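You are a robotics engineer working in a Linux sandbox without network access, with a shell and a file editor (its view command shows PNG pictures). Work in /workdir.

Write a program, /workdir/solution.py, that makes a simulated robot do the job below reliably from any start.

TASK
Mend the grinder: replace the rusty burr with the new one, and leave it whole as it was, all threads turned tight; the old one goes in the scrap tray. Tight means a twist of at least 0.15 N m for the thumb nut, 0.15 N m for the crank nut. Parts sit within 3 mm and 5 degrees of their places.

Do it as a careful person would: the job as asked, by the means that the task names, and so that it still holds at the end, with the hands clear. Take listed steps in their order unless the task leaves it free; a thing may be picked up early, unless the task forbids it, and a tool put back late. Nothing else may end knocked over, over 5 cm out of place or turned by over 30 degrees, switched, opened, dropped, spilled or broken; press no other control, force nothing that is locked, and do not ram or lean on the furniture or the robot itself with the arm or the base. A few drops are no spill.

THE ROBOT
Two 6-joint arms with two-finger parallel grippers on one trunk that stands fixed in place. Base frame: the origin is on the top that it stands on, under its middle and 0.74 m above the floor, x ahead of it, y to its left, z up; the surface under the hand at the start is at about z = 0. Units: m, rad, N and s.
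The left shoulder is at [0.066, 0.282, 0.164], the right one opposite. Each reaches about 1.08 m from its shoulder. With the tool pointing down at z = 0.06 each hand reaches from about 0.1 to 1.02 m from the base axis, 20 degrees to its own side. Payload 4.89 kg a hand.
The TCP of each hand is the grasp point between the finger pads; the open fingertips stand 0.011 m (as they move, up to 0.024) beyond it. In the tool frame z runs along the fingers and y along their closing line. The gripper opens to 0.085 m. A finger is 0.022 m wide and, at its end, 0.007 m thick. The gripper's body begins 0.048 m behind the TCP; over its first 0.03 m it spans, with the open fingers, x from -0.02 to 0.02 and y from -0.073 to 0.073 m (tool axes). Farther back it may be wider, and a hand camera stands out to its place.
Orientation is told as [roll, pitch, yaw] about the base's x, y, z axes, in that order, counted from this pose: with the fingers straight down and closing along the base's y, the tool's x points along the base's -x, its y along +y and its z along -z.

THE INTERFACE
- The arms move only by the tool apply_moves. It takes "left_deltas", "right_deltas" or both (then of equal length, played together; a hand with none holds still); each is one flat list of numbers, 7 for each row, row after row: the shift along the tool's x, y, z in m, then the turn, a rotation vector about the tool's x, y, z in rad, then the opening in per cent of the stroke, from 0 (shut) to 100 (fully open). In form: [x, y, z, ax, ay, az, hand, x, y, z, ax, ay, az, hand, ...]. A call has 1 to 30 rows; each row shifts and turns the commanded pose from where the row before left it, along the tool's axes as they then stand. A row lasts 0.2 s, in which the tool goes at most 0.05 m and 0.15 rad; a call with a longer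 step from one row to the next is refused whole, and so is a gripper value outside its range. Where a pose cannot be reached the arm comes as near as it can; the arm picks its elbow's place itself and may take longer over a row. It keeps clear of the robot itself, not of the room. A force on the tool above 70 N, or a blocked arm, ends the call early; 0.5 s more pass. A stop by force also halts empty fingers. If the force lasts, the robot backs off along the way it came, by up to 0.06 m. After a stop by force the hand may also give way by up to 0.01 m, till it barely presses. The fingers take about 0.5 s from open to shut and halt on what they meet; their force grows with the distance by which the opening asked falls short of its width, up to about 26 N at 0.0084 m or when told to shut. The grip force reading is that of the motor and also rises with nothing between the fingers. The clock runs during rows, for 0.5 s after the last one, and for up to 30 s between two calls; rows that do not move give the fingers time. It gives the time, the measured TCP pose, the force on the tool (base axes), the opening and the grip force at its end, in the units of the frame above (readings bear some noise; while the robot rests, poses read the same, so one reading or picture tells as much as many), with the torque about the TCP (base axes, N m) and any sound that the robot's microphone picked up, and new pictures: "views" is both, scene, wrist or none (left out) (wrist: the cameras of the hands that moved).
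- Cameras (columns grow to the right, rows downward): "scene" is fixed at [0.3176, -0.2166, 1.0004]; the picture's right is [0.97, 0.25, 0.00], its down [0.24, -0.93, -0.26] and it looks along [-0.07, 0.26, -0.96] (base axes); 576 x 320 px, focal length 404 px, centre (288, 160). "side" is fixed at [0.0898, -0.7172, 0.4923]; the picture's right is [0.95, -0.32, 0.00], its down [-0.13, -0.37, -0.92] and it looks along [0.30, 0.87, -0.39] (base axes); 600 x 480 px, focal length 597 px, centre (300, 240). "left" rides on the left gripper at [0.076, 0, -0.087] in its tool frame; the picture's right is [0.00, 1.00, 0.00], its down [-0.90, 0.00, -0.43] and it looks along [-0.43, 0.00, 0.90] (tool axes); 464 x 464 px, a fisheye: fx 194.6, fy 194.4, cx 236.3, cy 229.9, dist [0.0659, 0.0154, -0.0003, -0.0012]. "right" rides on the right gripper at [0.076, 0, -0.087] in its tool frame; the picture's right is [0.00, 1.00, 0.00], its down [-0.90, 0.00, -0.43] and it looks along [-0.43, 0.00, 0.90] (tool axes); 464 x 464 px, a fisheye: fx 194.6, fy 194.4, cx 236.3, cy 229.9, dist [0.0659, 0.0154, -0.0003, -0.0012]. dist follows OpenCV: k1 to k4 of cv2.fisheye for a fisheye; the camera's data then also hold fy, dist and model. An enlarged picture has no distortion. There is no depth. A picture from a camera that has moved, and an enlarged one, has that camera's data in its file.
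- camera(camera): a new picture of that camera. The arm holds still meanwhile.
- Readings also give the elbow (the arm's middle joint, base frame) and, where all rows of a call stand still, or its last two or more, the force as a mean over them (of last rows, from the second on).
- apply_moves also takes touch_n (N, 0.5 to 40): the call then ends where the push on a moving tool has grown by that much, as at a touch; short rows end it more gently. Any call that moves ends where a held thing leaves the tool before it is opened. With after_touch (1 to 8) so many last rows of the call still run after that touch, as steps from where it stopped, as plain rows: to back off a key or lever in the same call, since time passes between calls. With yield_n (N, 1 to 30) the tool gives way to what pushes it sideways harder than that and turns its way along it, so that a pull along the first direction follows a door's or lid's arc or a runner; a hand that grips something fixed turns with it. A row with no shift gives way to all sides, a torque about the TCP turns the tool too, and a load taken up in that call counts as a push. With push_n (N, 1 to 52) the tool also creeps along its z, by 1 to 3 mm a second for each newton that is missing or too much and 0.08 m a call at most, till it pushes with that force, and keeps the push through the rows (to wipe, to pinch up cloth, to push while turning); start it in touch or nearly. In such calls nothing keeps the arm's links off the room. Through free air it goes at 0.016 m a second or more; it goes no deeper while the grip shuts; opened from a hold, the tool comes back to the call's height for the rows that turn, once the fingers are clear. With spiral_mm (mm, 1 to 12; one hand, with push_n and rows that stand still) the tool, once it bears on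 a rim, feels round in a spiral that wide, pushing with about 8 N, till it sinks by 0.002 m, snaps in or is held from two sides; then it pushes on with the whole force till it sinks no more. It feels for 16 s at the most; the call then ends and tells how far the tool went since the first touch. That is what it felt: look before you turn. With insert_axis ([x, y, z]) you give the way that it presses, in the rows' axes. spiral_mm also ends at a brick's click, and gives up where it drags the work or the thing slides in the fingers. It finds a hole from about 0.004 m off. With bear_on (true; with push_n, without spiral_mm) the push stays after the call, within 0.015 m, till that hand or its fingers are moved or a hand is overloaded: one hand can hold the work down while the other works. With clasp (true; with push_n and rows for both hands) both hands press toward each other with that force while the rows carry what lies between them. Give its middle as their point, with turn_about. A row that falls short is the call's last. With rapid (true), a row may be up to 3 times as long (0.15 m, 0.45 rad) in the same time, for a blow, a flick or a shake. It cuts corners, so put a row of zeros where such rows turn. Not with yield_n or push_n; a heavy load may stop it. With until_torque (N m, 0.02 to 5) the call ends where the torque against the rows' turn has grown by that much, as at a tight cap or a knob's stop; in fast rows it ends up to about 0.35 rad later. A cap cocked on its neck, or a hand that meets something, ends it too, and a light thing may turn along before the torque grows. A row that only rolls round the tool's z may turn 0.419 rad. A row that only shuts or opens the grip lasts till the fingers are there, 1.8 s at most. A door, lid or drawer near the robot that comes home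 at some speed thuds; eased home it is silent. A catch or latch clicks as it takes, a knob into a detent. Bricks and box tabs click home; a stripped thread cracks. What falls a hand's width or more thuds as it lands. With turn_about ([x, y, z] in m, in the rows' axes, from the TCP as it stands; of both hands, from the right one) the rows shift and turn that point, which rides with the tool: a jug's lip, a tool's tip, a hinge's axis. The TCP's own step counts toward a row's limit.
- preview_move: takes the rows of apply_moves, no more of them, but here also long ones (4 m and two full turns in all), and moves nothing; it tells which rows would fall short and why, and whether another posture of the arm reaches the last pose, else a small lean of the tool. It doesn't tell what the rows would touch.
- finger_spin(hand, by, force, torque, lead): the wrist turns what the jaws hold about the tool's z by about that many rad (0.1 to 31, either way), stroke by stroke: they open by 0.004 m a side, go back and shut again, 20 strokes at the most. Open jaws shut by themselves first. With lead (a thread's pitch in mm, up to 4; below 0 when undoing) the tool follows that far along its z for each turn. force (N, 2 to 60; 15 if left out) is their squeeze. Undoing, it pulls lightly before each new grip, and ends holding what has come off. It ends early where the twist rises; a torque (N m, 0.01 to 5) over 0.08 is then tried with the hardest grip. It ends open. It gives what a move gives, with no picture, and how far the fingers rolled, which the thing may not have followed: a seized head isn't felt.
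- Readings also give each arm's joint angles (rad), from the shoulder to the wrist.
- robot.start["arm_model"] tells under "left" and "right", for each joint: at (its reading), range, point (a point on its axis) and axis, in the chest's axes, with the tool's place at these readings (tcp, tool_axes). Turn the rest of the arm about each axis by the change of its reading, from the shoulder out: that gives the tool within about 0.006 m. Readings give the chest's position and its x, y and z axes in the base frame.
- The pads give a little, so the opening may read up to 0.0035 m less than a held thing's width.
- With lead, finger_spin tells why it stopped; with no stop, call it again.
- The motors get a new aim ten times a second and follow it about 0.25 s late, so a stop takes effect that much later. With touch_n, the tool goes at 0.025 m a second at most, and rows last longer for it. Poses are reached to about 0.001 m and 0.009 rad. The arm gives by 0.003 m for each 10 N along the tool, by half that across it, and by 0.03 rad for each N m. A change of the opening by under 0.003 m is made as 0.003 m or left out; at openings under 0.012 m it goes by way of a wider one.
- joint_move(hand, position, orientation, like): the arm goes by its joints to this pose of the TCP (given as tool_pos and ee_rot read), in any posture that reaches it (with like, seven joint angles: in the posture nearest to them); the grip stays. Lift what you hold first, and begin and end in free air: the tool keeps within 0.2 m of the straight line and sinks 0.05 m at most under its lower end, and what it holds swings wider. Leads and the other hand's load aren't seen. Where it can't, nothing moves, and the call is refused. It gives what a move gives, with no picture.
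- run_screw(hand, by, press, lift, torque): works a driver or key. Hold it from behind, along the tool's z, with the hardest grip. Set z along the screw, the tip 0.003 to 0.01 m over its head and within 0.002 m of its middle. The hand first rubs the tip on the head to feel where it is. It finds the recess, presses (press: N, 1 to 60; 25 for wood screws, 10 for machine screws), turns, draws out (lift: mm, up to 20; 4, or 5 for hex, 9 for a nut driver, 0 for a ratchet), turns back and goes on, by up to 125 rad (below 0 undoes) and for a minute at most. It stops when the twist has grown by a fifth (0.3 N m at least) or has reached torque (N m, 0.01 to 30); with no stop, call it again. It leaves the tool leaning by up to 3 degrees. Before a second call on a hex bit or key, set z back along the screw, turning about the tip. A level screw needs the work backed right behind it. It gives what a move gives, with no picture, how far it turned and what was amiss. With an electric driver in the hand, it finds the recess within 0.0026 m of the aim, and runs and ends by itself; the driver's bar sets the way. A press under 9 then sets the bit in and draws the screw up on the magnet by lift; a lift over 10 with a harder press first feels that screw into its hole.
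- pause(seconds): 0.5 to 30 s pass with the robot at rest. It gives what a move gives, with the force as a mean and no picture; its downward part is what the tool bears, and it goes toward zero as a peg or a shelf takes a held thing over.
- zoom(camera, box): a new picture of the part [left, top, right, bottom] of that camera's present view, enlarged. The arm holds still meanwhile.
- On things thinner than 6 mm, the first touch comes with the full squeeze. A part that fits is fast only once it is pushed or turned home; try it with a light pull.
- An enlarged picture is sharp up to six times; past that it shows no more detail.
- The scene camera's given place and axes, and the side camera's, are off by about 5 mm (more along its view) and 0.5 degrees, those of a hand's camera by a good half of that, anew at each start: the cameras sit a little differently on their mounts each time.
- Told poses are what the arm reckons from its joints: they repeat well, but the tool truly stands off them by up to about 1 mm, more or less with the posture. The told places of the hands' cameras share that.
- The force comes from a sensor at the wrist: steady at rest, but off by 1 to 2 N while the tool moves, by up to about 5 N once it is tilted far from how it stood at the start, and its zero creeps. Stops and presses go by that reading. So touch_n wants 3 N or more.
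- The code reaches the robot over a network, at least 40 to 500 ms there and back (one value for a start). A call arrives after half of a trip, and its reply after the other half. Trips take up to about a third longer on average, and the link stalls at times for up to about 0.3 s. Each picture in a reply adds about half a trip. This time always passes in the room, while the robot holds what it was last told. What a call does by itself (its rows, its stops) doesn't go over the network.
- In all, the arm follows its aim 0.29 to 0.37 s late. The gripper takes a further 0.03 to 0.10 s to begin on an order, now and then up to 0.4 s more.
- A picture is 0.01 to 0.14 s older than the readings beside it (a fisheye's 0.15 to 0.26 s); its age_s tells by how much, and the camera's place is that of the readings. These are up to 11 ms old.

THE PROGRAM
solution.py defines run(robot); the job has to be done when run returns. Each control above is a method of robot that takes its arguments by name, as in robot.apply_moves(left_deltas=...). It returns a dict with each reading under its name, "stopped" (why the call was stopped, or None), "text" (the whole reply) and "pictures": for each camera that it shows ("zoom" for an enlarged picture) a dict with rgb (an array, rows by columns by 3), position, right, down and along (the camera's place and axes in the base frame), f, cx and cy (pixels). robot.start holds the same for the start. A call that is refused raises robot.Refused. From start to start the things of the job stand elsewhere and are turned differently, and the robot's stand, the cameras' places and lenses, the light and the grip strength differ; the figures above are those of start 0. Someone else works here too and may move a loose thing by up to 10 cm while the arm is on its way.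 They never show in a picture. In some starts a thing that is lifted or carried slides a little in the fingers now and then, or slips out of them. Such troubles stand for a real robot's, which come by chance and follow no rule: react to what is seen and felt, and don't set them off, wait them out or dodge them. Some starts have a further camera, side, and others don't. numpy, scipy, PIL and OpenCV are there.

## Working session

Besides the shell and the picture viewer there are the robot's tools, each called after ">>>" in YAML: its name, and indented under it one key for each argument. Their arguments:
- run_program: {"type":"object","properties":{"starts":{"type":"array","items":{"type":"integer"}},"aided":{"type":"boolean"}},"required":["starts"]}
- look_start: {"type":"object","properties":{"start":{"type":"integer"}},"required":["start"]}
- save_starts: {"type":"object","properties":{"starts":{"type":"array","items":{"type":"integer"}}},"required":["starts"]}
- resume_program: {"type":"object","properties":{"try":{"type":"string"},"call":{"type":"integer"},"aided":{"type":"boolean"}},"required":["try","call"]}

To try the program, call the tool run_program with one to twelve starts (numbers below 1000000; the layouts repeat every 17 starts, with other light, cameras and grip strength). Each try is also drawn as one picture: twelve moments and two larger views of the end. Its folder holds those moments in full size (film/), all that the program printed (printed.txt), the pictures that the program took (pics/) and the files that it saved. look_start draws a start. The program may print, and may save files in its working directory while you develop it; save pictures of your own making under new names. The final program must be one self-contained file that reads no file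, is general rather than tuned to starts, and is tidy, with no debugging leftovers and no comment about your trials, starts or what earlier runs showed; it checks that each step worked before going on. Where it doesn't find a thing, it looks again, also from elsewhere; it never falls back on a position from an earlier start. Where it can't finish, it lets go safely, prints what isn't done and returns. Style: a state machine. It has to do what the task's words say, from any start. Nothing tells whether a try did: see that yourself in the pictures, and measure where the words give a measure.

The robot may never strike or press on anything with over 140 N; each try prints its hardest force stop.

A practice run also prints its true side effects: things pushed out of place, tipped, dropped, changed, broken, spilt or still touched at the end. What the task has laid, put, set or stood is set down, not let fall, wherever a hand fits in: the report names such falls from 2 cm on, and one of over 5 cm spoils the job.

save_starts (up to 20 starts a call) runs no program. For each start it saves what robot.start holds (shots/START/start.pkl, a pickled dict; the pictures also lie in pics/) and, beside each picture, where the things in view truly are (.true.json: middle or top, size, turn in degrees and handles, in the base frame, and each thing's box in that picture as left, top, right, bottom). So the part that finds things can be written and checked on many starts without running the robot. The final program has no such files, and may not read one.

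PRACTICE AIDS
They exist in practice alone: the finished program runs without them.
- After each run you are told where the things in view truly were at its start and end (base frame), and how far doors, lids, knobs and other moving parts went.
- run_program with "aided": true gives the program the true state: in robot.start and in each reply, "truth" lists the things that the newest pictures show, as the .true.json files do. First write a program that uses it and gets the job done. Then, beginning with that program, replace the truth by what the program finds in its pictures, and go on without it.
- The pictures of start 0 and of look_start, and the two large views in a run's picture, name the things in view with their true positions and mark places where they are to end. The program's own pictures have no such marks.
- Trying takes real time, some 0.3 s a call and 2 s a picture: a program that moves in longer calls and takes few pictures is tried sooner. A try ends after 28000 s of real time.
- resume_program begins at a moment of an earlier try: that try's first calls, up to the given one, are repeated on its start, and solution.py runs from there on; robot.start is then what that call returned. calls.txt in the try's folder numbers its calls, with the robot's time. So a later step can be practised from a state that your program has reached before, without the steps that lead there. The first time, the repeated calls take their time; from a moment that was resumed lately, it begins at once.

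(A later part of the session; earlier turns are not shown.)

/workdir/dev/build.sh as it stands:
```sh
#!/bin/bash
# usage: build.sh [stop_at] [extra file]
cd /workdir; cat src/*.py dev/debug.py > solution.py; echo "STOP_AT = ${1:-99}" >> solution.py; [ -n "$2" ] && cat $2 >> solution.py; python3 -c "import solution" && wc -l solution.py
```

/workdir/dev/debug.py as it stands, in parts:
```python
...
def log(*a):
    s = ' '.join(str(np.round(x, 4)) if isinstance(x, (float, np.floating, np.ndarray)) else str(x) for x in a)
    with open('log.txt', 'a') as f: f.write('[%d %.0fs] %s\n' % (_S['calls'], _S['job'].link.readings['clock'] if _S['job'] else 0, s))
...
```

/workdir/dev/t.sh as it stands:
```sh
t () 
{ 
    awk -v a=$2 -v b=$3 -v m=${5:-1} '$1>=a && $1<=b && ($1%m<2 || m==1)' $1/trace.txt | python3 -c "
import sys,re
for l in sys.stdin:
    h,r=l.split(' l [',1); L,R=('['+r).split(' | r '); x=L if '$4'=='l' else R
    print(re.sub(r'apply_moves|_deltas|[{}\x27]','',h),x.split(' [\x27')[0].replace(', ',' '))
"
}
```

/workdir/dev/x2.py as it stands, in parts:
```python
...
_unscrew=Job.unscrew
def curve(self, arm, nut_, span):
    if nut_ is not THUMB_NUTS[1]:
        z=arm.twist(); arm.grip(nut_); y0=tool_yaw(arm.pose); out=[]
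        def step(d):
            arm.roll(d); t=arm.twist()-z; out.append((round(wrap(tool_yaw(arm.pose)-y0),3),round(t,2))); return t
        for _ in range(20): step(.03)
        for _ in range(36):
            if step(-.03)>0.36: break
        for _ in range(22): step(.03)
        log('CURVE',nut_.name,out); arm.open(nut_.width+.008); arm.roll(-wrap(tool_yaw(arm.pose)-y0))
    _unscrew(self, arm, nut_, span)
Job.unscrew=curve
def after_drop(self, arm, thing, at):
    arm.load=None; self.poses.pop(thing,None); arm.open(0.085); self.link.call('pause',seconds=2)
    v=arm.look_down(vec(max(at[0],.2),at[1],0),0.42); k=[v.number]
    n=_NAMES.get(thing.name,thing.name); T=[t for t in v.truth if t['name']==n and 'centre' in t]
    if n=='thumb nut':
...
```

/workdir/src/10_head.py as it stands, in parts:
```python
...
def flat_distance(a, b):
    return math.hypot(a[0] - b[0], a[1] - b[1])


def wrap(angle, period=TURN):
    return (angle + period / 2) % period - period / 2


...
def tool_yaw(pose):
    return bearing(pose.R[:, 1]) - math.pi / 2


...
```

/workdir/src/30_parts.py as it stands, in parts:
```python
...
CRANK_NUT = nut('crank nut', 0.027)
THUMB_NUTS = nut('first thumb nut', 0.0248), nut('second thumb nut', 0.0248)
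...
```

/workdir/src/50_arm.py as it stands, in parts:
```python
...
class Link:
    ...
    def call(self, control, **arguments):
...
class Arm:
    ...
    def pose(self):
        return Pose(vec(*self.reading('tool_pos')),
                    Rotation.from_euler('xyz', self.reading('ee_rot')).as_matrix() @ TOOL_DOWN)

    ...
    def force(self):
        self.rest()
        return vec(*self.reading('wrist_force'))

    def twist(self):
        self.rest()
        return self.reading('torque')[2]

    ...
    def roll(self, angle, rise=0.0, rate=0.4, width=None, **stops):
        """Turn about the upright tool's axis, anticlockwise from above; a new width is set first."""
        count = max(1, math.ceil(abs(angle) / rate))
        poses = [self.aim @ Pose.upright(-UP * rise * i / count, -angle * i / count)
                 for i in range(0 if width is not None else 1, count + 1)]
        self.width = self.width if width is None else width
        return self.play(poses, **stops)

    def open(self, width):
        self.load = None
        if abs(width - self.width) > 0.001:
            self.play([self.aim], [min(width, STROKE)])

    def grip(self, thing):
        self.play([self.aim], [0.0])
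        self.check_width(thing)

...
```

>>> run_program:
  starts: [4,1,5,10,12,14,16,19,26]
  aided: true

```text
start 4: the program ran to its end; ended at 462 s after 285 calls; force stops 0; side effects: grinder top nut is still touched; picture: runs/018_start4/film.png
truly, at the start (base frame, m): grinder box middle [0.176, 0.062, 0.053], turned -93.0 degrees; grounds box middle [0.152, 0.063, 0.035], turned -93.0 degrees; grinder spindle middle [0.176, 0.062, 0.137], turned -138.0 degrees; burr middle [0.238, 0.278, 0.021], turned -86.0 degrees; grinder hopper middle [0.176, 0.062, 0.133], turned -48.0 degrees; grinder crank middle [0.145, 0.033, 0.207], turned -138.0 degrees; thumb nut middle [0.122, 0.123, 0.101], turned -93.0 degrees; thumb nut middle [0.231, 0.001, 0.101], turned -93.0 degrees; crank nut middle [0.176, 0.061, 0.205], turned -138.0 degrees; rusty burr middle [0.176, 0.062, 0.107], turned -138.0 degrees; grinder scrap top [0.305, -0.27, 0.004], turned -113.0 degrees; grinder leaflet middle [0.556, 0.034, 0.133], turned -101.0 degrees
truly, at the end (base frame, m): grinder box middle [0.174, 0.058, 0.054], turned -93.0 degrees; grounds box middle [0.149, 0.06, 0.036], turned -93.0 degrees; grinder spindle middle [0.173, 0.057, 0.138], turned -49.0 degrees; burr middle [0.238, 0.278, 0.021], turned -86.0 degrees; grinder hopper middle [0.173, 0.058, 0.134], turned -48.0 degrees; grinder crank middle [0.2, 0.023, 0.204], turned -49.0 degrees; thumb nut middle [0.118, 0.119, 0.102], turned -93.0 degrees; thumb nut middle [0.229, -0.003, 0.102], turned -93.0 degrees; crank nut middle [0.172, 0.056, 0.211], turned 124.0 degrees; rusty burr middle [0.173, 0.058, 0.108], turned -50.0 degrees; grinder scrap top [0.305, -0.27, 0.004],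 turned -113.0 degrees; spares board middle [0.309, 0.258, 0.013], turned -112.0 degrees; scrap tray middle [0.305, -0.27, 0.013], turned -113.0 degrees; grinder leaflet middle [0.556, 0.034, 0.133], turned -101.0 degrees
take_off_crank_nut Trouble('the left arm was stopped on its way: None')

start 1: the program ran to its end; ended at 454 s after 288 calls; force stops 0; side effects: grinder top nut is still touched; picture: runs/018_start1/film.png
truly, at the start (base frame, m): grinder box middle [0.257, 0.024, 0.053], turned -132.0 degrees; grounds box middle [0.238, 0.041, 0.035], turned -132.0 degrees; grinder spindle middle [0.256, 0.024, 0.137], turned -177.0 degrees; burr middle [0.283, 0.326, 0.025], turned 9.0 degrees; grinder hopper middle [0.257, 0.024, 0.133], turned -87.0 degrees; grinder crank middle [0.214, 0.022, 0.207], turned -177.0 degrees; thumb nut middle [0.253, 0.106, 0.101], turned -132.0 degrees; thumb nut middle [0.261, -0.058, 0.101], turned -132.0 degrees; crank nut middle [0.256, 0.024, 0.205], turned -177.0 degrees; rusty burr middle [0.256, 0.024, 0.107], turned -177.0 degrees; grinder scrap top [0.268, -0.205, 0.004], turned -122.0 degrees; grinder leaflet middle [0.563, 0.094, 0.133], turned -103.0 degrees
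truly, at the end (base frame, m): grinder box middle [0.253, 0.022, 0.054], turned -131.0 degrees; grounds box middle [0.234, 0.038, 0.036], turned -131.0 degrees; grinder spindle middle [0.252, 0.021, 0.138], turned -50.0 degrees; burr middle [0.283, 0.326, 0.025], turned 9.0 degrees; grinder hopper middle [0.252, 0.021, 0.134], turned -86.0 degrees; grinder crank middle [0.279, -0.015, 0.204], turned -50.0 degrees; thumb nut middle [0.247, 0.103, 0.102], turned -131.0 degrees; thumb nut middle [0.258, -0.061, 0.101], turned -131.0 degrees; crank nut middle [0.251, 0.019, 0.213], turned 175.0 degrees; rusty burr middle [0.253, 0.021, 0.108], turned -51.0 degrees; grinder scrap top [0.268, -0.205, 0.004], turned -122.0 degrees; scrap tray middle [0.268, -0.205, 0.013], turned -122.0 degrees; grinder leaflet middle [0.563, 0.094, 0.133], turned -103.0 degrees; spares board middle [0.225, 0.321, 0.013], turned -105.0 degrees
take_off_crank_nut Trouble('the left arm was stopped on its way: None')

start 5: the program ran to its end; ended at 442 s after 304 calls; force stops 0; side effects: grinder top nut is still touched; picture: runs/018_start5/film.png
truly, at the start (base frame, m): grinder box middle [0.384, 0.148, 0.053], turned -51.0 degrees; grounds box middle [0.364, 0.133, 0.035], turned -51.0 degrees; grinder spindle middle [0.384, 0.148, 0.137], turned -96.0 degrees; burr middle [0.371, 0.411, 0.025], turned -9.0 degrees; grinder hopper middle [0.384, 0.148, 0.133], turned -6.0 degrees; grinder crank middle [0.379, 0.105, 0.207], turned -96.0 degrees; thumb nut middle [0.302, 0.157, 0.101], turned -51.0 degrees; thumb nut middle [0.465, 0.139, 0.101], turned -51.0 degrees; crank nut middle [0.384, 0.147, 0.205], turned -96.0 degrees; rusty burr middle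 [0.384, 0.148, 0.107], turned -96.0 degrees; grinder scrap top [0.322, -0.121, 0.004], turned -82.0 degrees
truly, at the end (base frame, m): grinder box middle [0.381, 0.143, 0.053], turned -50.0 degrees; grounds box middle [0.362, 0.127, 0.035], turned -50.0 degrees; grinder spindle middle [0.381, 0.142, 0.137], turned -50.0 degrees; burr middle [0.371, 0.411, 0.025], turned -9.0 degrees; grinder hopper middle [0.381, 0.142, 0.133], turned -5.0 degrees; grinder crank middle [0.408, 0.107, 0.204], turned -50.0 degrees; thumb nut middle [0.299, 0.149, 0.101], turned -50.0 degrees; thumb nut middle [0.462, 0.136, 0.101], turned -50.0 degrees; crank nut middle [0.381, 0.14, 0.213], turned 114.0 degrees; rusty burr middle [0.381, 0.142, 0.107], turned -50.0 degrees; grinder scrap top [0.322, -0.121, 0.004], turned -82.0 degrees; grinder leaflet middle [0.689, 0.059, 0.133], turned -78.0 degrees; scrap tray middle [0.322, -0.121, 0.013], turned -82.0 degrees; spares board middle [0.318, 0.355, 0.013], turned -89.0 degrees
take_off_crank_nut Trouble('the left arm was stopped on its way: None')

start 10: the program ran to its end; ended at 405 s after 286 calls; force stops 0; side effects: grinder top nut is still touched; picture: runs/018_start10/film.png
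truly, at the start (base frame, m): grinder box middle [0.329, 0.037, 0.053], turned -91.0 degrees; grounds box middle [0.304, 0.038, 0.035], turned -91.0 degrees; grinder spindle middle [0.329, 0.037, 0.137], turned -136.0 degrees; burr middle [0.368, 0.309, 0.025], turned -80.0 degrees; grinder hopper middle [0.329, 0.037, 0.133], turned -46.0 degrees; grinder crank middle [0.298, 0.008, 0.207], turned -136.0 degrees; thumb nut middle [0.273, 0.097, 0.101], turned -91.0 degrees; thumb nut middle [0.386, -0.022, 0.101], turned -91.0 degrees; crank nut middle [0.329, 0.037, 0.205], turned -136.0 degrees; rusty burr middle [0.329, 0.037, 0.107], turned -136.0 degrees; grinder scrap top [0.392, -0.194, 0.004], turned -92.0 degrees; grinder leaflet middle [0.621, 0.107, 0.133], turned -95.0 degrees
truly, at the end (base frame, m): grinder box middle [0.327, 0.033, 0.054], turned -92.0 degrees; grounds box middle [0.302, 0.033, 0.036], turned -92.0 degrees; grinder spindle middle [0.327, 0.031, 0.138], turned -49.0 degrees; burr middle [0.368, 0.309, 0.025], turned -80.0 degrees; grinder hopper middle [0.327, 0.031, 0.134], turned -47.0 degrees; grinder crank middle [0.355, -0.005, 0.204], turned -49.0 degrees; thumb nut middle [0.271, 0.092, 0.103], turned -92.0 degrees; thumb nut middle [0.384, -0.028, 0.101], turned -92.0 degrees; crank nut middle [0.327, 0.028, 0.212], turned 139.0 degrees; rusty burr middle [0.327, 0.031, 0.108], turned -49.0 degrees; grinder scrap top [0.392, -0.194, 0.004], turned -92.0 degrees; scrap tray middle [0.392, -0.194, 0.013], turned -92.0 degrees; grinder leaflet middle [0.621, 0.107, 0.133], turned -95.0 degrees; spares board middle [0.399, 0.324, 0.013], turned -115.0 degrees
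take_off_crank_nut Trouble('the left arm was stopped on its way: None')

start 12: the program ran to its end; ended at 391 s after 287 calls; force stops 0; side effects: grinder top nut is still touched; picture: runs/018_start12/film.png
truly, at the start (base frame, m): grinder box middle [0.211, 0.129, 0.053], turned -73.0 degrees; grounds box middle [0.187, 0.122, 0.035], turned -73.0 degrees; grinder spindle middle [0.21, 0.129, 0.137], turned -118.0 degrees; burr middle [0.381, 0.359, 0.025], turned -91.0 degrees; grinder hopper middle [0.211, 0.129, 0.133], turned -28.0 degrees; grinder crank middle [0.19, 0.091, 0.207], turned -118.0 degrees; thumb nut middle [0.138, 0.168, 0.101], turned -73.0 degrees; thumb nut middle [0.283, 0.091, 0.101], turned -73.0 degrees; crank nut middle [0.21, 0.129, 0.205], turned -118.0 degrees; rusty burr middle [0.211, 0.129, 0.107], turned -118.0 degrees; grinder scrap top [0.333, -0.091, 0.004], turned -104.0 degrees; grinder leaflet middle [0.624, 0.127, 0.133], turned -96.0 degrees; spares board middle [0.351, 0.359, 0.013], turned -80.0 degrees
truly, at the end (base frame, m): grinder box middle [0.208, 0.125, 0.055], turned -72.0 degrees; grounds box middle [0.184, 0.117, 0.036], turned -72.0 degrees; grinder spindle middle [0.207, 0.123, 0.139], turned -46.0 degrees; burr middle [0.381, 0.359, 0.025], turned -91.0 degrees; grinder hopper middle [0.208, 0.123, 0.135], turned -27.0 degrees; grinder crank middle [0.236, 0.089, 0.205], turned -45.0 degrees; thumb nut middle [0.135, 0.161, 0.103], turned -72.0 degrees; thumb nut middle [0.281, 0.086, 0.102], turned -72.0 degrees; crank nut middle [0.207, 0.121, 0.212], turned -84.0 degrees; rusty burr middle [0.208, 0.123, 0.109], turned -46.0 degrees; grinder scrap top [0.333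, -0.091, 0.004], turned -104.0 degrees; scrap tray middle [0.333, -0.091, 0.013], turned -104.0 degrees; spares board middle [0.351, 0.359, 0.013], turned -80.0 degrees; grinder leaflet middle [0.624, 0.127, 0.133], turned -96.0 degrees
take_off_crank_nut Trouble('the left arm was stopped on its way: None')

start 14: the program ran to its end; ended at 433 s after 281 calls; force stops 0; side effects: grinder top nut is still touched; picture: runs/018_start14/film.png
truly, at the start (base frame, m): grinder box middle [0.195, 0.008, 0.053], turned -87.0 degrees; grinder spindle middle [0.195, 0.008, 0.137], turned -132.0 degrees; burr middle [0.408, 0.289, 0.021], turned 18.0 degrees; grinder hopper middle [0.195, 0.008, 0.133], turned -42.0 degrees; grinder crank middle [0.166, -0.024, 0.207], turned -132.0 degrees; thumb nut middle [0.134, 0.063, 0.101], turned -87.0 degrees; thumb nut middle [0.256, -0.047, 0.101], turned -87.0 degrees; crank nut middle [0.194, 0.007, 0.205], turned -132.0 degrees; rusty burr middle [0.195, 0.008, 0.107], turned -132.0 degrees; grinder scrap top [0.372, -0.228, 0.004], turned -98.0 degrees; grinder leaflet middle [0.624, -0.047, 0.133], turned -111.0 degrees; scrap tray middle [0.372, -0.228, 0.013], turned -98.0 degrees
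truly, at the end (base frame, m): grinder box middle [0.192, 0.004, 0.054], turned -87.0 degrees; grinder spindle middle [0.192, 0.002, 0.138], turned -49.0 degrees; burr middle [0.408, 0.289, 0.021], turned 18.0 degrees; grinder hopper middle [0.192, 0.003, 0.134], turned -42.0 degrees; grinder crank middle [0.219, -0.033, 0.204], turned -49.0 degrees; thumb nut middle [0.131, 0.058, 0.103], turned -87.0 degrees; thumb nut middle [0.253, -0.051, 0.101], turned -87.0 degrees; crank nut middle [0.191, 0.0, 0.213], turned -147.0 degrees; rusty burr middle [0.192, 0.003, 0.108], turned -50.0 degrees; grinder scrap top [0.372, -0.228, 0.004], turned -98.0 degrees; scrap tray middle [0.372, -0.228, 0.013], turned -98.0 degrees; brown mailer middle [0.35, 0.0, -0.106], turned -90.0 degrees; spares board middle [0.334, 0.283, 0.013], turned -101.0 degrees; brown mailer left outer wall middle [0.35, 0.134, -0.106], turned to 0.0 degrees (shut 90.0, open 0.0); grinder leaflet middle [0.624, -0.047, 0.133], turned -111.0 degrees; brown mailer left inner wall middle [0.35, 0.211, -0.106], turned to 0.0 degrees (shut 90.0, open 0.0)
truly, parts that move: brown mailer left outer wall turns from 90 (shut) to 0 (open) degrees: 0 at the start, 0 to 0 on the way, 0 at the end; brown mailer left inner wall turns from 90 (shut) to 0 (open) degrees: 0 at the start, 0 to 0 on the way, 0 at the end
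take_off_crank_nut Trouble('the left arm was stopped on its way: None')

start 16: the program ran to its end; ended at 457 s after 274 calls; force stops 0; side effects: grinder crank is still touched; grinder top nut is still touched; picture: runs/018_start16/film.png
truly, at the start (base frame, m): grinder box middle [0.37, 0.125, 0.053], turned -76.0 degrees; grounds box middle [0.346, 0.118, 0.035], turned -76.0 degrees; grinder spindle middle [0.37, 0.124, 0.137], turned -121.0 degrees; burr middle [0.356, 0.402, 0.025], turned -124.0 degrees; grinder hopper middle [0.37, 0.125, 0.133], turned -31.0 degrees; grinder crank middle [0.348, 0.088, 0.207], turned -121.0 degrees; thumb nut middle [0.3, 0.167, 0.101], turned -76.0 degrees; thumb nut middle [0.441, 0.082, 0.101], turned -76.0 degrees; crank nut middle [0.37, 0.124, 0.205], turned -121.0 degrees; rusty burr middle [0.37, 0.124, 0.107], turned -121.0 degrees; grinder scrap top [0.343, -0.148, 0.004], turned -127.0 degrees; grinder leaflet middle [0.661, 0.183, 0.133], turned -79.0 degrees; scrap tray middle [0.343, -0.148, 0.013], turned -127.0 degrees; spares board middle [0.37, 0.44, 0.013], turned -90.0 degrees
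truly, at the end (base frame, m): grinder box middle [0.369, 0.119, 0.054], turned -76.0 degrees; grounds box middle [0.345, 0.113, 0.036], turned -76.0 degrees; grinder spindle middle [0.369, 0.118, 0.138], turned -49.0 degrees; burr middle [0.356, 0.402, 0.025], turned -124.0 degrees; grinder hopper middle [0.369, 0.118, 0.134], turned -31.0 degrees; grinder crank middle [0.397, 0.083, 0.204], turned -48.0 degrees; thumb nut middle [0.299, 0.161, 0.103], turned -76.0 degrees; thumb nut middle [0.439, 0.076, 0.101], turned -76.0 degrees; crank nut middle [0.369, 0.116, 0.213], turned 150.0 degrees; rusty burr middle [0.369, 0.118, 0.108], turned -49.0 degrees; grinder scrap top [0.343, -0.148, 0.004], turned -127.0 degrees; grinder leaflet middle [0.661, 0.183, 0.133], turned -79.0 degrees; scrap tray middle [0.343, -0.148, 0.013], turned -127.0 degrees; spares board middle [0.37, 0.44, 0.013], turned -90.0 degrees
take_off_crank_nut Trouble('the left arm was stopped on its way: None')

start 19: the program ran to its end; ended at 385 s after 280 calls; force stops 0; side effects: grinder crank is still touched; grinder top nut is still touched; picture: runs/018_start19/film.png
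truly, at the start (base frame, m): grinder box middle [0.39, 0.055, 0.053], turned -143.0 degrees; grounds box middle [0.375, 0.075, 0.035], turned -143.0 degrees; grinder spindle middle [0.389, 0.055, 0.137], turned 172.0 degrees; burr middle [0.287, 0.335, 0.022], turned 2.0 degrees; grinder hopper middle [0.39, 0.055, 0.133], turned -98.0 degrees; grinder crank middle [0.347, 0.061, 0.207], turned 172.0 degrees; thumb nut middle [0.401, 0.137, 0.101], turned -143.0 degrees; thumb nut middle [0.379, -0.026, 0.101], turned -143.0 degrees; crank nut middle [0.389, 0.056, 0.205], turned 172.0 degrees; rusty burr middle [0.39, 0.055, 0.107], turned 172.0 degrees; grinder scrap top [0.372, -0.158, 0.004], turned -89.0 degrees; grinder leaflet middle [0.636, 0.08, 0.133], turned -87.0 degrees; scrap tray middle [0.372, -0.158, 0.013], turned -89.0 degrees
truly, at the end (base frame, m): grinder box middle [0.388, 0.051, 0.055], turned -141.0 degrees; grounds box middle [0.372, 0.071, 0.038], turned -141.0 degrees; grinder spindle middle [0.388, 0.049, 0.139], turned -48.0 degrees; burr middle [0.287, 0.335, 0.022], turned 2.0 degrees; grinder hopper middle [0.388, 0.05, 0.135], turned -96.0 degrees; grinder crank middle [0.416, 0.014, 0.205], turned -48.0 degrees; thumb nut middle [0.396, 0.132, 0.105], turned -141.0 degrees; thumb nut middle [0.379, -0.031, 0.101], turned -141.0 degrees; crank nut middle [0.387, 0.046, 0.213], turned 100.0 degrees; rusty burr middle [0.388, 0.05, 0.109], turned -48.0 degrees; grinder scrap top [0.372, -0.158, 0.004], turned -89.0 degrees; grinder leaflet middle [0.636, 0.08, 0.133], turned -87.0 degrees; scrap tray middle [0.372, -0.158, 0.013], turned -89.0 degrees; spares board middle [0.363, 0.333, 0.013], turned -70.0 degrees
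take_off_crank_nut Trouble('the left arm was stopped on its way: None')

start 26: the program ran to its end; ended at 478 s after 286 calls; force stops 0; side effects: grinder top nut is still touched; picture: runs/018_start26/film.png
truly, at the start (base frame, m): grinder box middle [0.158, 0.127, 0.053], turned -67.0 degrees; grounds box middle [0.135, 0.117, 0.035], turned -67.0 degrees; grinder spindle middle [0.158, 0.127, 0.137], turned -112.0 degrees; burr middle [0.221, 0.387, 0.025], turned -164.0 degrees; grinder hopper middle [0.158, 0.127, 0.133], turned -22.0 degrees; grinder crank middle [0.142, 0.087, 0.207], turned -112.0 degrees; thumb nut middle [0.082, 0.158, 0.101], turned -67.0 degrees; thumb nut middle [0.234, 0.096, 0.101], turned -67.0 degrees; crank nut middle [0.157, 0.126, 0.205], turned -112.0 degrees; rusty burr middle [0.158, 0.127, 0.107], turned -112.0 degrees; grinder scrap top [0.304, -0.077, 0.004], turned -100.0 degrees; grinder leaflet middle [0.579, 0.155, 0.133], turned -85.0 degrees; scrap tray middle [0.304, -0.077, 0.013], turned -100.0 degrees
truly, at the end (base frame, m): grinder box middle [0.153, 0.123, 0.053], turned -64.0 degrees; grounds box middle [0.131, 0.112, 0.035], turned -64.0 degrees; grinder spindle middle [0.153, 0.122, 0.137], turned -37.0 degrees; burr middle [0.221, 0.387, 0.025], turned -164.0 degrees; grinder hopper middle [0.153, 0.123, 0.133], turned -19.0 degrees; grinder crank middle [0.187, 0.095, 0.204], turned -36.0 degrees; thumb nut middle [0.076, 0.149, 0.101], turned -64.0 degrees; thumb nut middle [0.231, 0.096, 0.101], turned -64.0 degrees; crank nut middle [0.153, 0.121, 0.213], turned 10.0 degrees; rusty burr middle [0.153, 0.123, 0.107], turned -37.0 degrees; grinder scrap top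 [0.304, -0.077, 0.004], turned -100.0 degrees; scrap tray middle [0.304, -0.077, 0.013], turned -100.0 degrees; spares board middle [0.243, 0.336, 0.013], turned -77.0 degrees; grinder leaflet middle [0.579, 0.155, 0.133], turned -85.0 degrees
take_off_crank_nut Trouble('the left arm was stopped on its way: None')
```

```bash
cd /workdir && for s in 1 10 12; do grep CURVE runs/018_start$s/log.txt | sed 's/np.float64//g' | tr -d '()' | sed 's/, / /g' | cut -c1-1100; done; source dev/t.sh; n=$(tail -1 runs/018_start10/trace.txt | cut -d' ' -f1); t runs/018_start10 $((n-28)) $n l | cut -c1-130 | awk 'NR<8 || NR>24'
```

```text
[269 382s] CURVE crank nut [0.027 -0.02 0.056 -0.02 0.086 -0.02 0.116 -0.01 0.149 -0.05 0.171 -0.09 0.208 -0.08 0.235 -0.05 0.265 -0.05 0.297 -0.03 0.328 -0.02 0.36 -0.01 0.388 -0.02 0.414 -0.01 0.449 -0.02 0.476 0.01 0.509 0.01 0.536 0.0 0.565 0.01 0.595 0.0 0.568 0.01 0.543 0.0 0.506 0.02 0.48 0.02 0.454 0.01 0.416 0.02 0.388 0.0 0.361 0.02 0.332 0.02 0.302 0.01 0.269 0.03 0.245 0.06 0.209 0.07 0.185 0.06 0.15 0.09 0.122 0.11 0.087 0.11 0.063 0.15 0.03 0.16 0.002 0.18 -0.03 0.19 -0.058 0.19 -0.089 0.18 -0.119 0.17 -0.15 0.17 -0.18 0.16 -0.206 0.14 -0.241 0.12 -0.26 0.12 -0.26 0.11 -0.266 0.11 -0.271 0.12 -0.274 0.15 -0.274 0.16 -0.279 0.19 -0.292 0.2 -0.265 0.0 -0.237 0.0 -0.206 -0.05 -0.174 -0.04 -0.148 -0.03 -0.112 -0.03 -0.085 -0.02 -0.061 -0.03 -0.023 -0.05 0.002 -0.09 0.033 -0.07 0.058 -0.05 0.093 -0.07 0.124 -0.01 0.155 -0.04 0.182 -0.02 0.215 -0.01 0.246 -0.01 0.273 0.0 0.301 0.0 0.337 0.0 0.363 0.0]
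[259 320s] CURVE crank nut [0.026 0.0 0.056 -0.04 0.089 -0.04 0.114 -0.04 0.149 -0.03 0.173 -0.1 0.208 -0.1 0.237 -0.01 0.262 -0.06 0.299 -0.1 0.323 -0.1 0.358 -0.09 0.382 -0.06 0.417 -0.07 0.447 -0.06 0.48 -0.04 0.511 -0.03 0.537 -0.04 0.566 -0.04 0.597 -0.04 0.57 -0.02 0.539 -0.02 0.513 0.0 0.483 0.0 0.447 0.01 0.419 0.01 0.392 0.03 0.359 0.05 0.335 0.07 0.302 0.07 0.273 0.1 0.245 0.11 0.213 0.12 0.184 0.17 0.152 0.15 0.123 0.17 0.093 0.17 0.065 0.21 0.037 0.21 0.009 0.24 -0.023 0.25 -0.05 0.24 -0.077 0.25 -0.113 0.27 -0.141 0.25 -0.167 0.25 -0.202 0.26 -0.233 0.27 -0.256 0.28 -0.258 0.21 -0.26 0.18 -0.26 0.22 -0.271 0.24 -0.277 0.26 -0.279 0.23 -0.287 0.25 -0.269 -0.02 -0.234 -0.03 -0.208 -0.03 -0.172 -0.05 -0.146 -0.05 -0.113 -0.06 -0.089 -0.05 -0.054 -0.06 -0.028 -0.04 0.002 -0.04 0.036 -0.05 0.063 -0.05 0.094 -0.06 0.123 -0.04 0.158 -0.03 0.183 -0.05 0.217 -0.05 0.243 -0.08 0.274 -0.03 0.302 -0.05 0.335 -0.09 0.361 -0.1]
[268 323s] CURVE crank nut [0.026 -0.01 0.061 -0.04 0.085 -0.03 0.118 -0.04 0.143 -0.03 0.174 -0.11 0.208 -0.09 0.239 -0.08 0.264 -0.07 0.299 -0.05 0.33 -0.04 0.354 -0.02 0.389 -0.02 0.417 -0.02 0.446 -0.02 0.48 0.0 0.506 -0.01 0.543 -0.02 0.57 0.01 0.597 0.0 0.571 0.01 0.544 0.01 0.509 -0.01 0.483 0.02 0.454 0.0 0.424 0.02 0.387 0.02 0.361 0.02 0.33 0.03 0.304 0.03 0.276 0.04 0.241 0.05 0.213 0.08 0.182 0.09 0.153 0.08 0.125 0.12 0.093 0.12 0.065 0.14 0.033 0.16 0.002 0.17 -0.023 0.22 -0.052 0.2 -0.082 0.2 -0.11 0.22 -0.138 0.22 -0.173 0.23 -0.203 0.22 -0.231 0.22 -0.251 0.2 -0.253 0.16 -0.266 0.16 -0.269 0.16 -0.281 0.17 -0.281 0.16 -0.291 0.16 -0.295 0.15 -0.277 -0.01 -0.244 -0.02 -0.215 -0.02 -0.183 0.0 -0.153 -0.02 -0.124 -0.01 -0.098 -0.04 -0.063 -0.03 -0.037 -0.04 -0.004 -0.03 0.028 -0.03 0.052 -0.03 0.089 -0.09 0.111 -0.07 0.144 -0.06 0.177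 -0.04 0.202 -0.03 0.237 -0.01 0.266 -0.01 0.291 -0.01 0.327 0.0 0.354 0.01]
258  left: 1 t=318.9 [0.3247 0.0304 0.2234] [-0.023 0.019 -3.108] F[1.9 5.4 2.5] T[0.05 0.0 -0.12] w0.0259 q-2.407
259 pause seconds: 0.5 t=320.1 [0.3247 0.0305 0.2233] [-0.023 0.019 -3.108] F[1.8 5.4 2.2] T[0.06 -0.01 -0.09] w0.0259 q-2.407
260  left: 1 t=322.1 [0.3242 0.0312 0.2227] [-0.021 0.017 -3.11] F[0.1 0.0 -0.2] T[0.02 0.01 -0.01] w0.0348 q-2.41
261  left: 1 t=323.1 [0.3242 0.0303 0.2224] [-0.026 0.007 2.824] F[-0.2 5.5 0.1] T[0.12 0.04 0.03] w0.0356 q-2.758
262  left: 15 t=327.0 [0.3254 0.031 0.224] [-0.03 -0.009 2.133] F[5.0 5.3 -0.5] T[0.16 0.07 -0.01] w0.0267 q2.833
263  left: 15 t=332.0 [0.3242 0.03 0.2222] [-0.021 0.012 2.818] F[0.3 2.0 0.4] T[0.03 0.08 0.01] w0.0356 q-2.765
264  left: 15 t=335.9 [0.3253 0.0309 0.2238] [-0.031 -0.01 2.138] F[6.0 5.6 -0.7] T[0.2 0.01 0.0] w0.0259 q2.838
282  left: 15 t=400.5 [0.3248 0.0308 0.2276] [-0.028 -0.003 2.138] F[2.2 6.8 3.4] T[0.07 0.1 0.0] w0.0259 q2.838
283 pause seconds: 0.5 t=401.7 [0.3249 0.0306 0.2277] [-0.028 -0.003 2.14] F[2.5 6.7 3.3] T[0.07 0.08 0.01] w0.0259 q2.84
284  left: 3 t=403.1 [0.3248 0.0308 0.2291] [-0.028 -0.005 2.14] F[2.1 5.2 -1.1] T[0.12 0.07 0.02] w0.0259 q2.838
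285 pause seconds: 0.5 t=404.1 [0.3248 0.0308 0.2293] [-0.028 -0.005 2.14] F[2.3 5.5 -0.8] T[0.08 0.09 0.02] w0.0259 q2.838
286  left: 1 t=405.1 [0.3249 0.0305 0.2279] [-0.028 -0.005 2.14] F[2.5 6.1 2.0] T[0.13 0.06 0.02] w0.0259 q2.84
```

```bash
cd /workdir
python3 - <<'EOF'
p='dev/x2.py'; s=open(p).read()
a=s.index("def curve("); b=s.index("Job.unscrew=curve")
s=s[:a]+'''def curve(self, arm, nut_, span):
    if nut_ is not THUMB_NUTS[1]:
        arm.roll(span/2)
        z=arm.twist(); arm.grip(nut_); y0=tool_yaw(arm.pose); out=[]; net=[0]
        def step(d):
            arm.roll(d); net[0]+=d; t=arm.twist()-z; f=arm.force(); tr=self.link.call('camera',camera=arm.side)['truth']
            def yaw(n):
                T=sorted([x for x in tr if x['name']==n and 'centre' in x],key=lambda x: flat_distance(x['centre'],arm.pose.p)); return int(T[0]['yaw']) if T else None
            out.append('%d:%.2f n%s %s b%s f%.0f'%(round(math.degrees(wrap(tool_yaw(arm.pose)-y0))),t,yaw(nut_.name if nut_ is CRANK_NUT else 'thumb nut'),('s%s c%s'%(yaw('grinder spindle'),yaw('grinder crank')) if nut_ is CRANK_NUT else ''),yaw('grinder box'),np.hypot(*f[:2]))); return t
        for _ in range(9): step(.06)
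        for _ in range(22 if nut_ is CRANK_NUT else 19):
            if step(-.06)>0.4: break
        for _ in range(14): step(.06)
        log('CURVE',nut_.name,' | '.join(out)); arm.open(nut_.width+.008); arm.roll(-net[0]-span/2)
    _unscrew(self, arm, nut_, span)
'''+s[b:]
open(p,'w').write(s)
EOF
dev/build.sh 99 dev/x2.py
```

```text
1542 solution.py
```

>>> run_program:
  starts: [4,1,5,10,12,14,16]
  aided: true

```text
start 4: the program ran to its end; ended at 1196 s after 749 calls; force stops 0; side effects: none; picture: runs/019_start4/film.png
truly, at the start (base frame, m): grinder box middle [0.176, 0.062, 0.053], turned -93.0 degrees; grounds box middle [0.152, 0.063, 0.035], turned -93.0 degrees; grinder spindle middle [0.176, 0.062, 0.137], turned -138.0 degrees; burr middle [0.238, 0.278, 0.021], turned -86.0 degrees; grinder hopper middle [0.176, 0.062, 0.133], turned -48.0 degrees; grinder crank middle [0.145, 0.033, 0.207], turned -138.0 degrees; thumb nut middle [0.122, 0.123, 0.101], turned -93.0 degrees; thumb nut middle [0.231, 0.001, 0.101], turned -93.0 degrees; crank nut middle [0.176, 0.061, 0.205], turned -138.0 degrees; rusty burr middle [0.176, 0.062, 0.107], turned -138.0 degrees; grinder scrap top [0.305, -0.27, 0.004], turned -113.0 degrees; grinder leaflet middle [0.556, 0.034, 0.133], turned -101.0 degrees
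truly, at the end (base frame, m): grinder box middle [0.176, 0.062, 0.053], turned -93.0 degrees; grounds box middle [0.151, 0.063, 0.035], turned -93.0 degrees; grinder spindle middle [0.176, 0.062, 0.137], turned -52.0 degrees; burr middle [0.238, 0.278, 0.021], turned -86.0 degrees; grinder hopper middle [0.176, 0.062, 0.133], turned -48.0 degrees; grinder crank middle [0.255, -0.023, 0.012], turned -147.0 degrees; thumb nut middle [0.158, 0.213, 0.007], turned -56.0 degrees; thumb nut middle [0.302, -0.126, 0.007], turned 131.0 degrees; crank nut middle [0.334, 0.096, 0.007], turned 36.0 degrees; rusty burr middle [0.176, 0.062, 0.107], turned -52.0 degrees; grinder scrap top [0.305, -0.27, 0.004], turned -113.0 degrees; spares board middle [0.309, 0.258, 0.013], turned -112.0 degrees; grinder leaflet middle [0.556, 0.034, 0.133], turned -101.0 degrees; scrap tray middle [0.305, -0.27, 0.013], turned -113.0 degrees
truly, parts that move: brown mailer right outer wall turns from 90 (shut) to 0 (open) degrees: 0 at the start, 0 to 0 on the way, 0 at the end; brown mailer right inner wall turns from 90 (shut) to 0 (open) degrees: 0 at the start, 0 to 0 on the way, 0 at the end; brown mailer left outer wall turns from 90 (shut) to 0 (open) degrees: 0 at the start, 0 to 0 on the way, 0 at the end
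scrap_old_burr Trouble('there is no way to grip the rusty burr')

start 1: the program ran to its end; ended at 459 s after 306 calls; force stops 0; side effects: none; picture: runs/019_start1/film.png
truly, at the start (base frame, m): grinder box middle [0.257, 0.024, 0.053], turned -132.0 degrees; grounds box middle [0.238, 0.041, 0.035], turned -132.0 degrees; grinder spindle middle [0.256, 0.024, 0.137], turned -177.0 degrees; burr middle [0.283, 0.326, 0.025], turned 9.0 degrees; grinder hopper middle [0.257, 0.024, 0.133], turned -87.0 degrees; grinder crank middle [0.214, 0.022, 0.207], turned -177.0 degrees; thumb nut middle [0.253, 0.106, 0.101], turned -132.0 degrees; thumb nut middle [0.261, -0.058, 0.101], turned -132.0 degrees; crank nut middle [0.256, 0.024, 0.205], turned -177.0 degrees; rusty burr middle [0.256, 0.024, 0.107], turned -177.0 degrees; grinder scrap top [0.268, -0.205, 0.004], turned -122.0 degrees; grinder leaflet middle [0.563, 0.094, 0.133], turned -103.0 degrees
truly, at the end (base frame, m): grinder box middle [0.257, 0.024, 0.053], turned -132.0 degrees; grounds box middle [0.238, 0.041, 0.035], turned -132.0 degrees; grinder spindle middle [0.256, 0.024, 0.137], turned -54.0 degrees; burr middle [0.283, 0.326, 0.025], turned 9.0 degrees; grinder hopper middle [0.257, 0.024, 0.133], turned -87.0 degrees; grinder crank middle [0.311, 0.056, 0.108], turned -46.0 degrees; thumb nut middle [0.253, 0.106, 0.101], turned -132.0 degrees; thumb nut middle [0.261, -0.058, 0.101], turned -132.0 degrees; crank nut middle [0.271, 0.034, 0.134], turned -50.0 degrees; rusty burr middle [0.256, 0.024, 0.107], turned -54.0 degrees; grinder scrap top [0.268, -0.205, 0.004], turned -122.0 degrees; grinder leaflet middle [0.563, 0.094, 0.133], turned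 -103.0 degrees; spares board middle [0.225, 0.321, 0.013], turned -105.0 degrees; scrap tray middle [0.268, -0.205, 0.013], turned -122.0 degrees
take_off_thumb_nut Trouble('there is no way to grip the first thumb nut')

start 5: the program ran to its end; ended at 1094 s after 784 calls; force stops 0; side effects: grinder burr old was dropped, not set down; picture: runs/019_start5/film.png
truly, at the start (base frame, m): grinder box middle [0.384, 0.148, 0.053], turned -51.0 degrees; grounds box middle [0.364, 0.133, 0.035], turned -51.0 degrees; grinder spindle middle [0.384, 0.148, 0.137], turned -96.0 degrees; burr middle [0.371, 0.411, 0.025], turned -9.0 degrees; grinder hopper middle [0.384, 0.148, 0.133], turned -6.0 degrees; grinder crank middle [0.379, 0.105, 0.207], turned -96.0 degrees; thumb nut middle [0.302, 0.157, 0.101], turned -51.0 degrees; thumb nut middle [0.465, 0.139, 0.101], turned -51.0 degrees; crank nut middle [0.384, 0.147, 0.205], turned -96.0 degrees; rusty burr middle [0.384, 0.148, 0.107], turned -96.0 degrees; grinder scrap top [0.322, -0.121, 0.004], turned -82.0 degrees
truly, at the end (base frame, m): grinder box middle [0.383, 0.148, 0.053], turned -52.0 degrees; grounds box middle [0.363, 0.133, 0.035], turned -52.0 degrees; grinder spindle middle [0.383, 0.149, 0.137], turned -53.0 degrees; burr middle [0.371, 0.411, 0.025], turned -9.0 degrees; grinder hopper middle [0.432, 0.04, 0.038], turned 39.0 degrees; grinder crank middle [0.318, 0.041, 0.054], turned 47.0 degrees; thumb nut middle [0.199, 0.16, 0.013], turned 12.0 degrees; thumb nut middle [0.57, 0.116, 0.009], turned -103.0 degrees; crank nut middle [0.502, 0.277, 0.007], turned 35.0 degrees; rusty burr middle [0.359, -0.125, 0.019], turned 15.0 degrees; grinder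 scrap top [0.325, -0.12, 0.004], turned -82.0 degrees; spares board middle [0.318, 0.355, 0.013], turned -89.0 degrees; grinder leaflet middle [0.689, 0.059, 0.133], turned -78.0 degrees
truly, parts that move: brown mailer lid turns from 90 (shut) to 0 (open) degrees: -0 at the start, -0 to -0 on the way, -0 at the end
fit_new_burr Trouble('the fingers met something at the burr')

start 10: the program ran to its end; ended at 1029 s after 753 calls; force stops 0; side effects: grinder burr old was dropped, not set down; grinder crank was dropped, not set down; grinder hopper was dropped, not set down; grinder burr was dropped, not set down; picture: runs/019_start10/film.png
truly, at the start (base frame, m): grinder box middle [0.329, 0.037, 0.053], turned -91.0 degrees; grounds box middle [0.304, 0.038, 0.035], turned -91.0 degrees; grinder spindle middle [0.329, 0.037, 0.137], turned -136.0 degrees; burr middle [0.368, 0.309, 0.025], turned -80.0 degrees; grinder hopper middle [0.329, 0.037, 0.133], turned -46.0 degrees; grinder crank middle [0.298, 0.008, 0.207], turned -136.0 degrees; thumb nut middle [0.273, 0.097, 0.101], turned -91.0 degrees; thumb nut middle [0.386, -0.022, 0.101], turned -91.0 degrees; crank nut middle [0.329, 0.037, 0.205], turned -136.0 degrees; rusty burr middle [0.329, 0.037, 0.107], turned -136.0 degrees; grinder scrap top [0.392, -0.194, 0.004], turned -92.0 degrees; grinder leaflet middle [0.621, 0.107, 0.133], turned -95.0 degrees
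truly, at the end (base frame, m): grinder box middle [0.329, 0.037, 0.053], turned -92.0 degrees; grounds box middle [0.303, 0.038, 0.035], turned -92.0 degrees; grinder spindle middle [0.328, 0.037, 0.137], turned -54.0 degrees; burr middle [0.058, 0.235, 0.016], turned -104.0 degrees; grinder hopper middle [0.228, 0.137, 0.042], turned -90.0 degrees; grinder crank middle [0.085, 0.06, 0.012], turned 16.0 degrees; thumb nut middle [0.242, 0.154, 0.008], turned -31.0 degrees; thumb nut middle [0.43, -0.07, 0.007], turned 0.0 degrees; crank nut middle [0.148, 0.06, 0.007], turned 23.0 degrees; rusty burr middle [0.41, -0.205, 0.02], turned 137.0 degrees; grinder scrap top [0.393, -0.194, 0.004], turned -92.0 degrees; spares board middle [0.397, 0.33, 0.013], turned -118.0 degrees; scrap tray middle [0.393, -0.194, 0.013], turned -92.0 degrees
truly, parts that move: brown mailer left outer wall turns from 90 (shut) to 0 (open) degrees: 0 at the start, 0 to 0 on the way, 0 at the end; brown mailer left inner wall turns from 90 (shut) to 0 (open) degrees: 0 at the start, 0 to 0 on the way, 0 at the end
fit_new_burr Trouble('end')

start 12: the program ran to its end; ended at 961 s after 711 calls; force stops 0; side effects: none; picture: runs/019_start12/film.png
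truly, at the start (base frame, m): grinder box middle [0.211, 0.129, 0.053], turned -73.0 degrees; grounds box middle [0.187, 0.122, 0.035], turned -73.0 degrees; grinder spindle middle [0.21, 0.129, 0.137], turned -118.0 degrees; burr middle [0.381, 0.359, 0.025], turned -91.0 degrees; grinder hopper middle [0.211, 0.129, 0.133], turned -28.0 degrees; grinder crank middle [0.19, 0.091, 0.207], turned -118.0 degrees; thumb nut middle [0.138, 0.168, 0.101], turned -73.0 degrees; thumb nut middle [0.283, 0.091, 0.101], turned -73.0 degrees; crank nut middle [0.21, 0.129, 0.205], turned -118.0 degrees; rusty burr middle [0.211, 0.129, 0.107], turned -118.0 degrees; grinder scrap top [0.333, -0.091, 0.004], turned -104.0 degrees; grinder leaflet middle [0.624, 0.127, 0.133], turned -96.0 degrees; spares board middle [0.351, 0.359, 0.013], turned -80.0 degrees
truly, at the end (base frame, m): grinder box middle [0.211, 0.129, 0.053], turned -73.0 degrees; grounds box middle [0.187, 0.121, 0.035], turned -73.0 degrees; grinder spindle middle [0.211, 0.128, 0.137], turned -57.0 degrees; burr middle [0.381, 0.359, 0.025], turned -91.0 degrees; grinder hopper middle [0.211, 0.128, 0.133], turned -27.0 degrees; grinder crank middle [0.293, 0.192, 0.02], turned -76.0 degrees; thumb nut middle [0.077, 0.2, 0.007], turned 175.0 degrees; thumb nut middle [0.332, 0.068, 0.007], turned -43.0 degrees; crank nut middle [0.315, 0.223, 0.007], turned 22.0 degrees; rusty burr middle [0.211, 0.129, 0.107], turned -56.0 degrees; grinder scrap top [0.333, -0.091, 0.004], turned -104.0 degrees; scrap tray middle [0.333, -0.091, 0.013], turned -104.0 degrees; spares board middle [0.351, 0.359, 0.013], turned -80.0 degrees; grinder leaflet middle [0.624, 0.127, 0.133], turned -96.0 degrees
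truly, parts that move: brown mailer right outer wall turns from 90 (shut) to 0 (open) degrees: 0 at the start, 0 to 0 on the way, 0 at the end; brown mailer left outer wall turns from 90 (shut) to 0 (open) degrees: 0 at the start, 0 to 0 on the way, 0 at the end
scrap_old_burr Trouble('there is no way to grip the rusty burr')

start 14: the program ran to its end; ended at 767 s after 553 calls; force stops 0; side effects: none; picture: runs/019_start14/film.png
truly, at the start (base frame, m): grinder box middle [0.195, 0.008, 0.053], turned -87.0 degrees; grinder spindle middle [0.195, 0.008, 0.137], turned -132.0 degrees; burr middle [0.408, 0.289, 0.021], turned 18.0 degrees; grinder hopper middle [0.195, 0.008, 0.133], turned -42.0 degrees; grinder crank middle [0.166, -0.024, 0.207], turned -132.0 degrees; thumb nut middle [0.134, 0.063, 0.101], turned -87.0 degrees; thumb nut middle [0.256, -0.047, 0.101], turned -87.0 degrees; crank nut middle [0.194, 0.007, 0.205], turned -132.0 degrees; rusty burr middle [0.195, 0.008, 0.107], turned -132.0 degrees; grinder scrap top [0.372, -0.228, 0.004], turned -98.0 degrees; grinder leaflet middle [0.624, -0.047, 0.133], turned -111.0 degrees; scrap tray middle [0.372, -0.228, 0.013], turned -98.0 degrees
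truly, at the end (base frame, m): grinder box middle [0.195, 0.009, 0.053], turned -87.0 degrees; grinder spindle middle [0.194, 0.008, 0.137], turned -54.0 degrees; burr middle [0.408, 0.289, 0.021], turned 18.0 degrees; grinder hopper middle [0.195, 0.009, 0.133], turned -42.0 degrees; grinder crank middle [0.272, 0.085, 0.012], turned -21.0 degrees; thumb nut middle [0.151, 0.175, 0.007], turned 3.0 degrees; thumb nut middle [0.255, -0.046, 0.101], turned -87.0 degrees; crank nut middle [0.183, 0.253, 0.007], turned 79.0 degrees; rusty burr middle [0.194, 0.008, 0.107], turned -54.0 degrees; grinder scrap top [0.372, -0.228, 0.004], turned -98.0 degrees; spares board middle [0.334, 0.283, 0.013], turned -101.0 degrees; scrap tray middle [0.372, -0.228, 0.013], turned -98.0 degrees
take_off_thumb_nut Trouble('the left arm was stopped on its way: None')

start 16: the program ran to its end; ended at 1318 s after 794 calls; force stops 0; side effects: grinder burr old was dropped, not set down; grinder hopper was dropped, not set down; grinder burr was dropped, not set down; grinder crank was dropped, not set down; picture: runs/019_start16/film.png
truly, at the start (base frame, m): grinder box middle [0.37, 0.125, 0.053], turned -76.0 degrees; grounds box middle [0.346, 0.118, 0.035], turned -76.0 degrees; grinder spindle middle [0.37, 0.124, 0.137], turned -121.0 degrees; burr middle [0.356, 0.402, 0.025], turned -124.0 degrees; grinder hopper middle [0.37, 0.125, 0.133], turned -31.0 degrees; grinder crank middle [0.348, 0.088, 0.207], turned -121.0 degrees; thumb nut middle [0.3, 0.167, 0.101], turned -76.0 degrees; thumb nut middle [0.441, 0.082, 0.101], turned -76.0 degrees; crank nut middle [0.37, 0.124, 0.205], turned -121.0 degrees; rusty burr middle [0.37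, 0.124, 0.107], turned -121.0 degrees; grinder scrap top [0.343, -0.148, 0.004], turned -127.0 degrees; grinder leaflet middle [0.661, 0.183, 0.133], turned -79.0 degrees; scrap tray middle [0.343, -0.148, 0.013], turned -127.0 degrees; spares board middle [0.37, 0.44, 0.013], turned -90.0 degrees
truly, at the end (base frame, m): grinder box middle [0.37, 0.124, 0.053], turned -76.0 degrees; grounds box middle [0.345, 0.118, 0.035], turned -76.0 degrees; grinder spindle middle [0.37, 0.124, 0.137], turned -54.0 degrees; burr middle [0.208, 0.1, 0.016], turned 2.0 degrees; grinder hopper middle [0.106, 0.014, 0.038], turned 97.0 degrees; grinder crank middle [0.278, 0.321, 0.012], turned -3.0 degrees; thumb nut middle [0.312, -0.075, 0.013], turned 135.0 degrees; thumb nut middle [0.474, 0.008, 0.007], turned 55.0 degrees; crank nut middle [0.302, 0.148, 0.095], turned 2.0 degrees; rusty burr middle [0.339, -0.147, 0.019], turned 1.0 degrees; grinder scrap top [0.343, -0.148, 0.004], turned -127.0 degrees; scrap tray middle [0.343, -0.148, 0.013], turned -127.0 degrees; spares board middle [0.37, 0.439, 0.013], turned -90.0 degrees
truly, parts that move: brown mailer right wall top turns from 90 (shut) to 0 (open) degrees: 0 at the start, 0 to 0 on the way, 0 at the end; brown mailer right inner wall turns from 90 (shut) to 0 (open) degrees: 0 at the start, 0 to 0 on the way, 0 at the end; brown mailer right outer wall turns from 90 (shut) to 0 (open) degrees: 0 at the start, 0 to 0 on the way, 0 at the end
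fit_new_burr Trouble('end')
```

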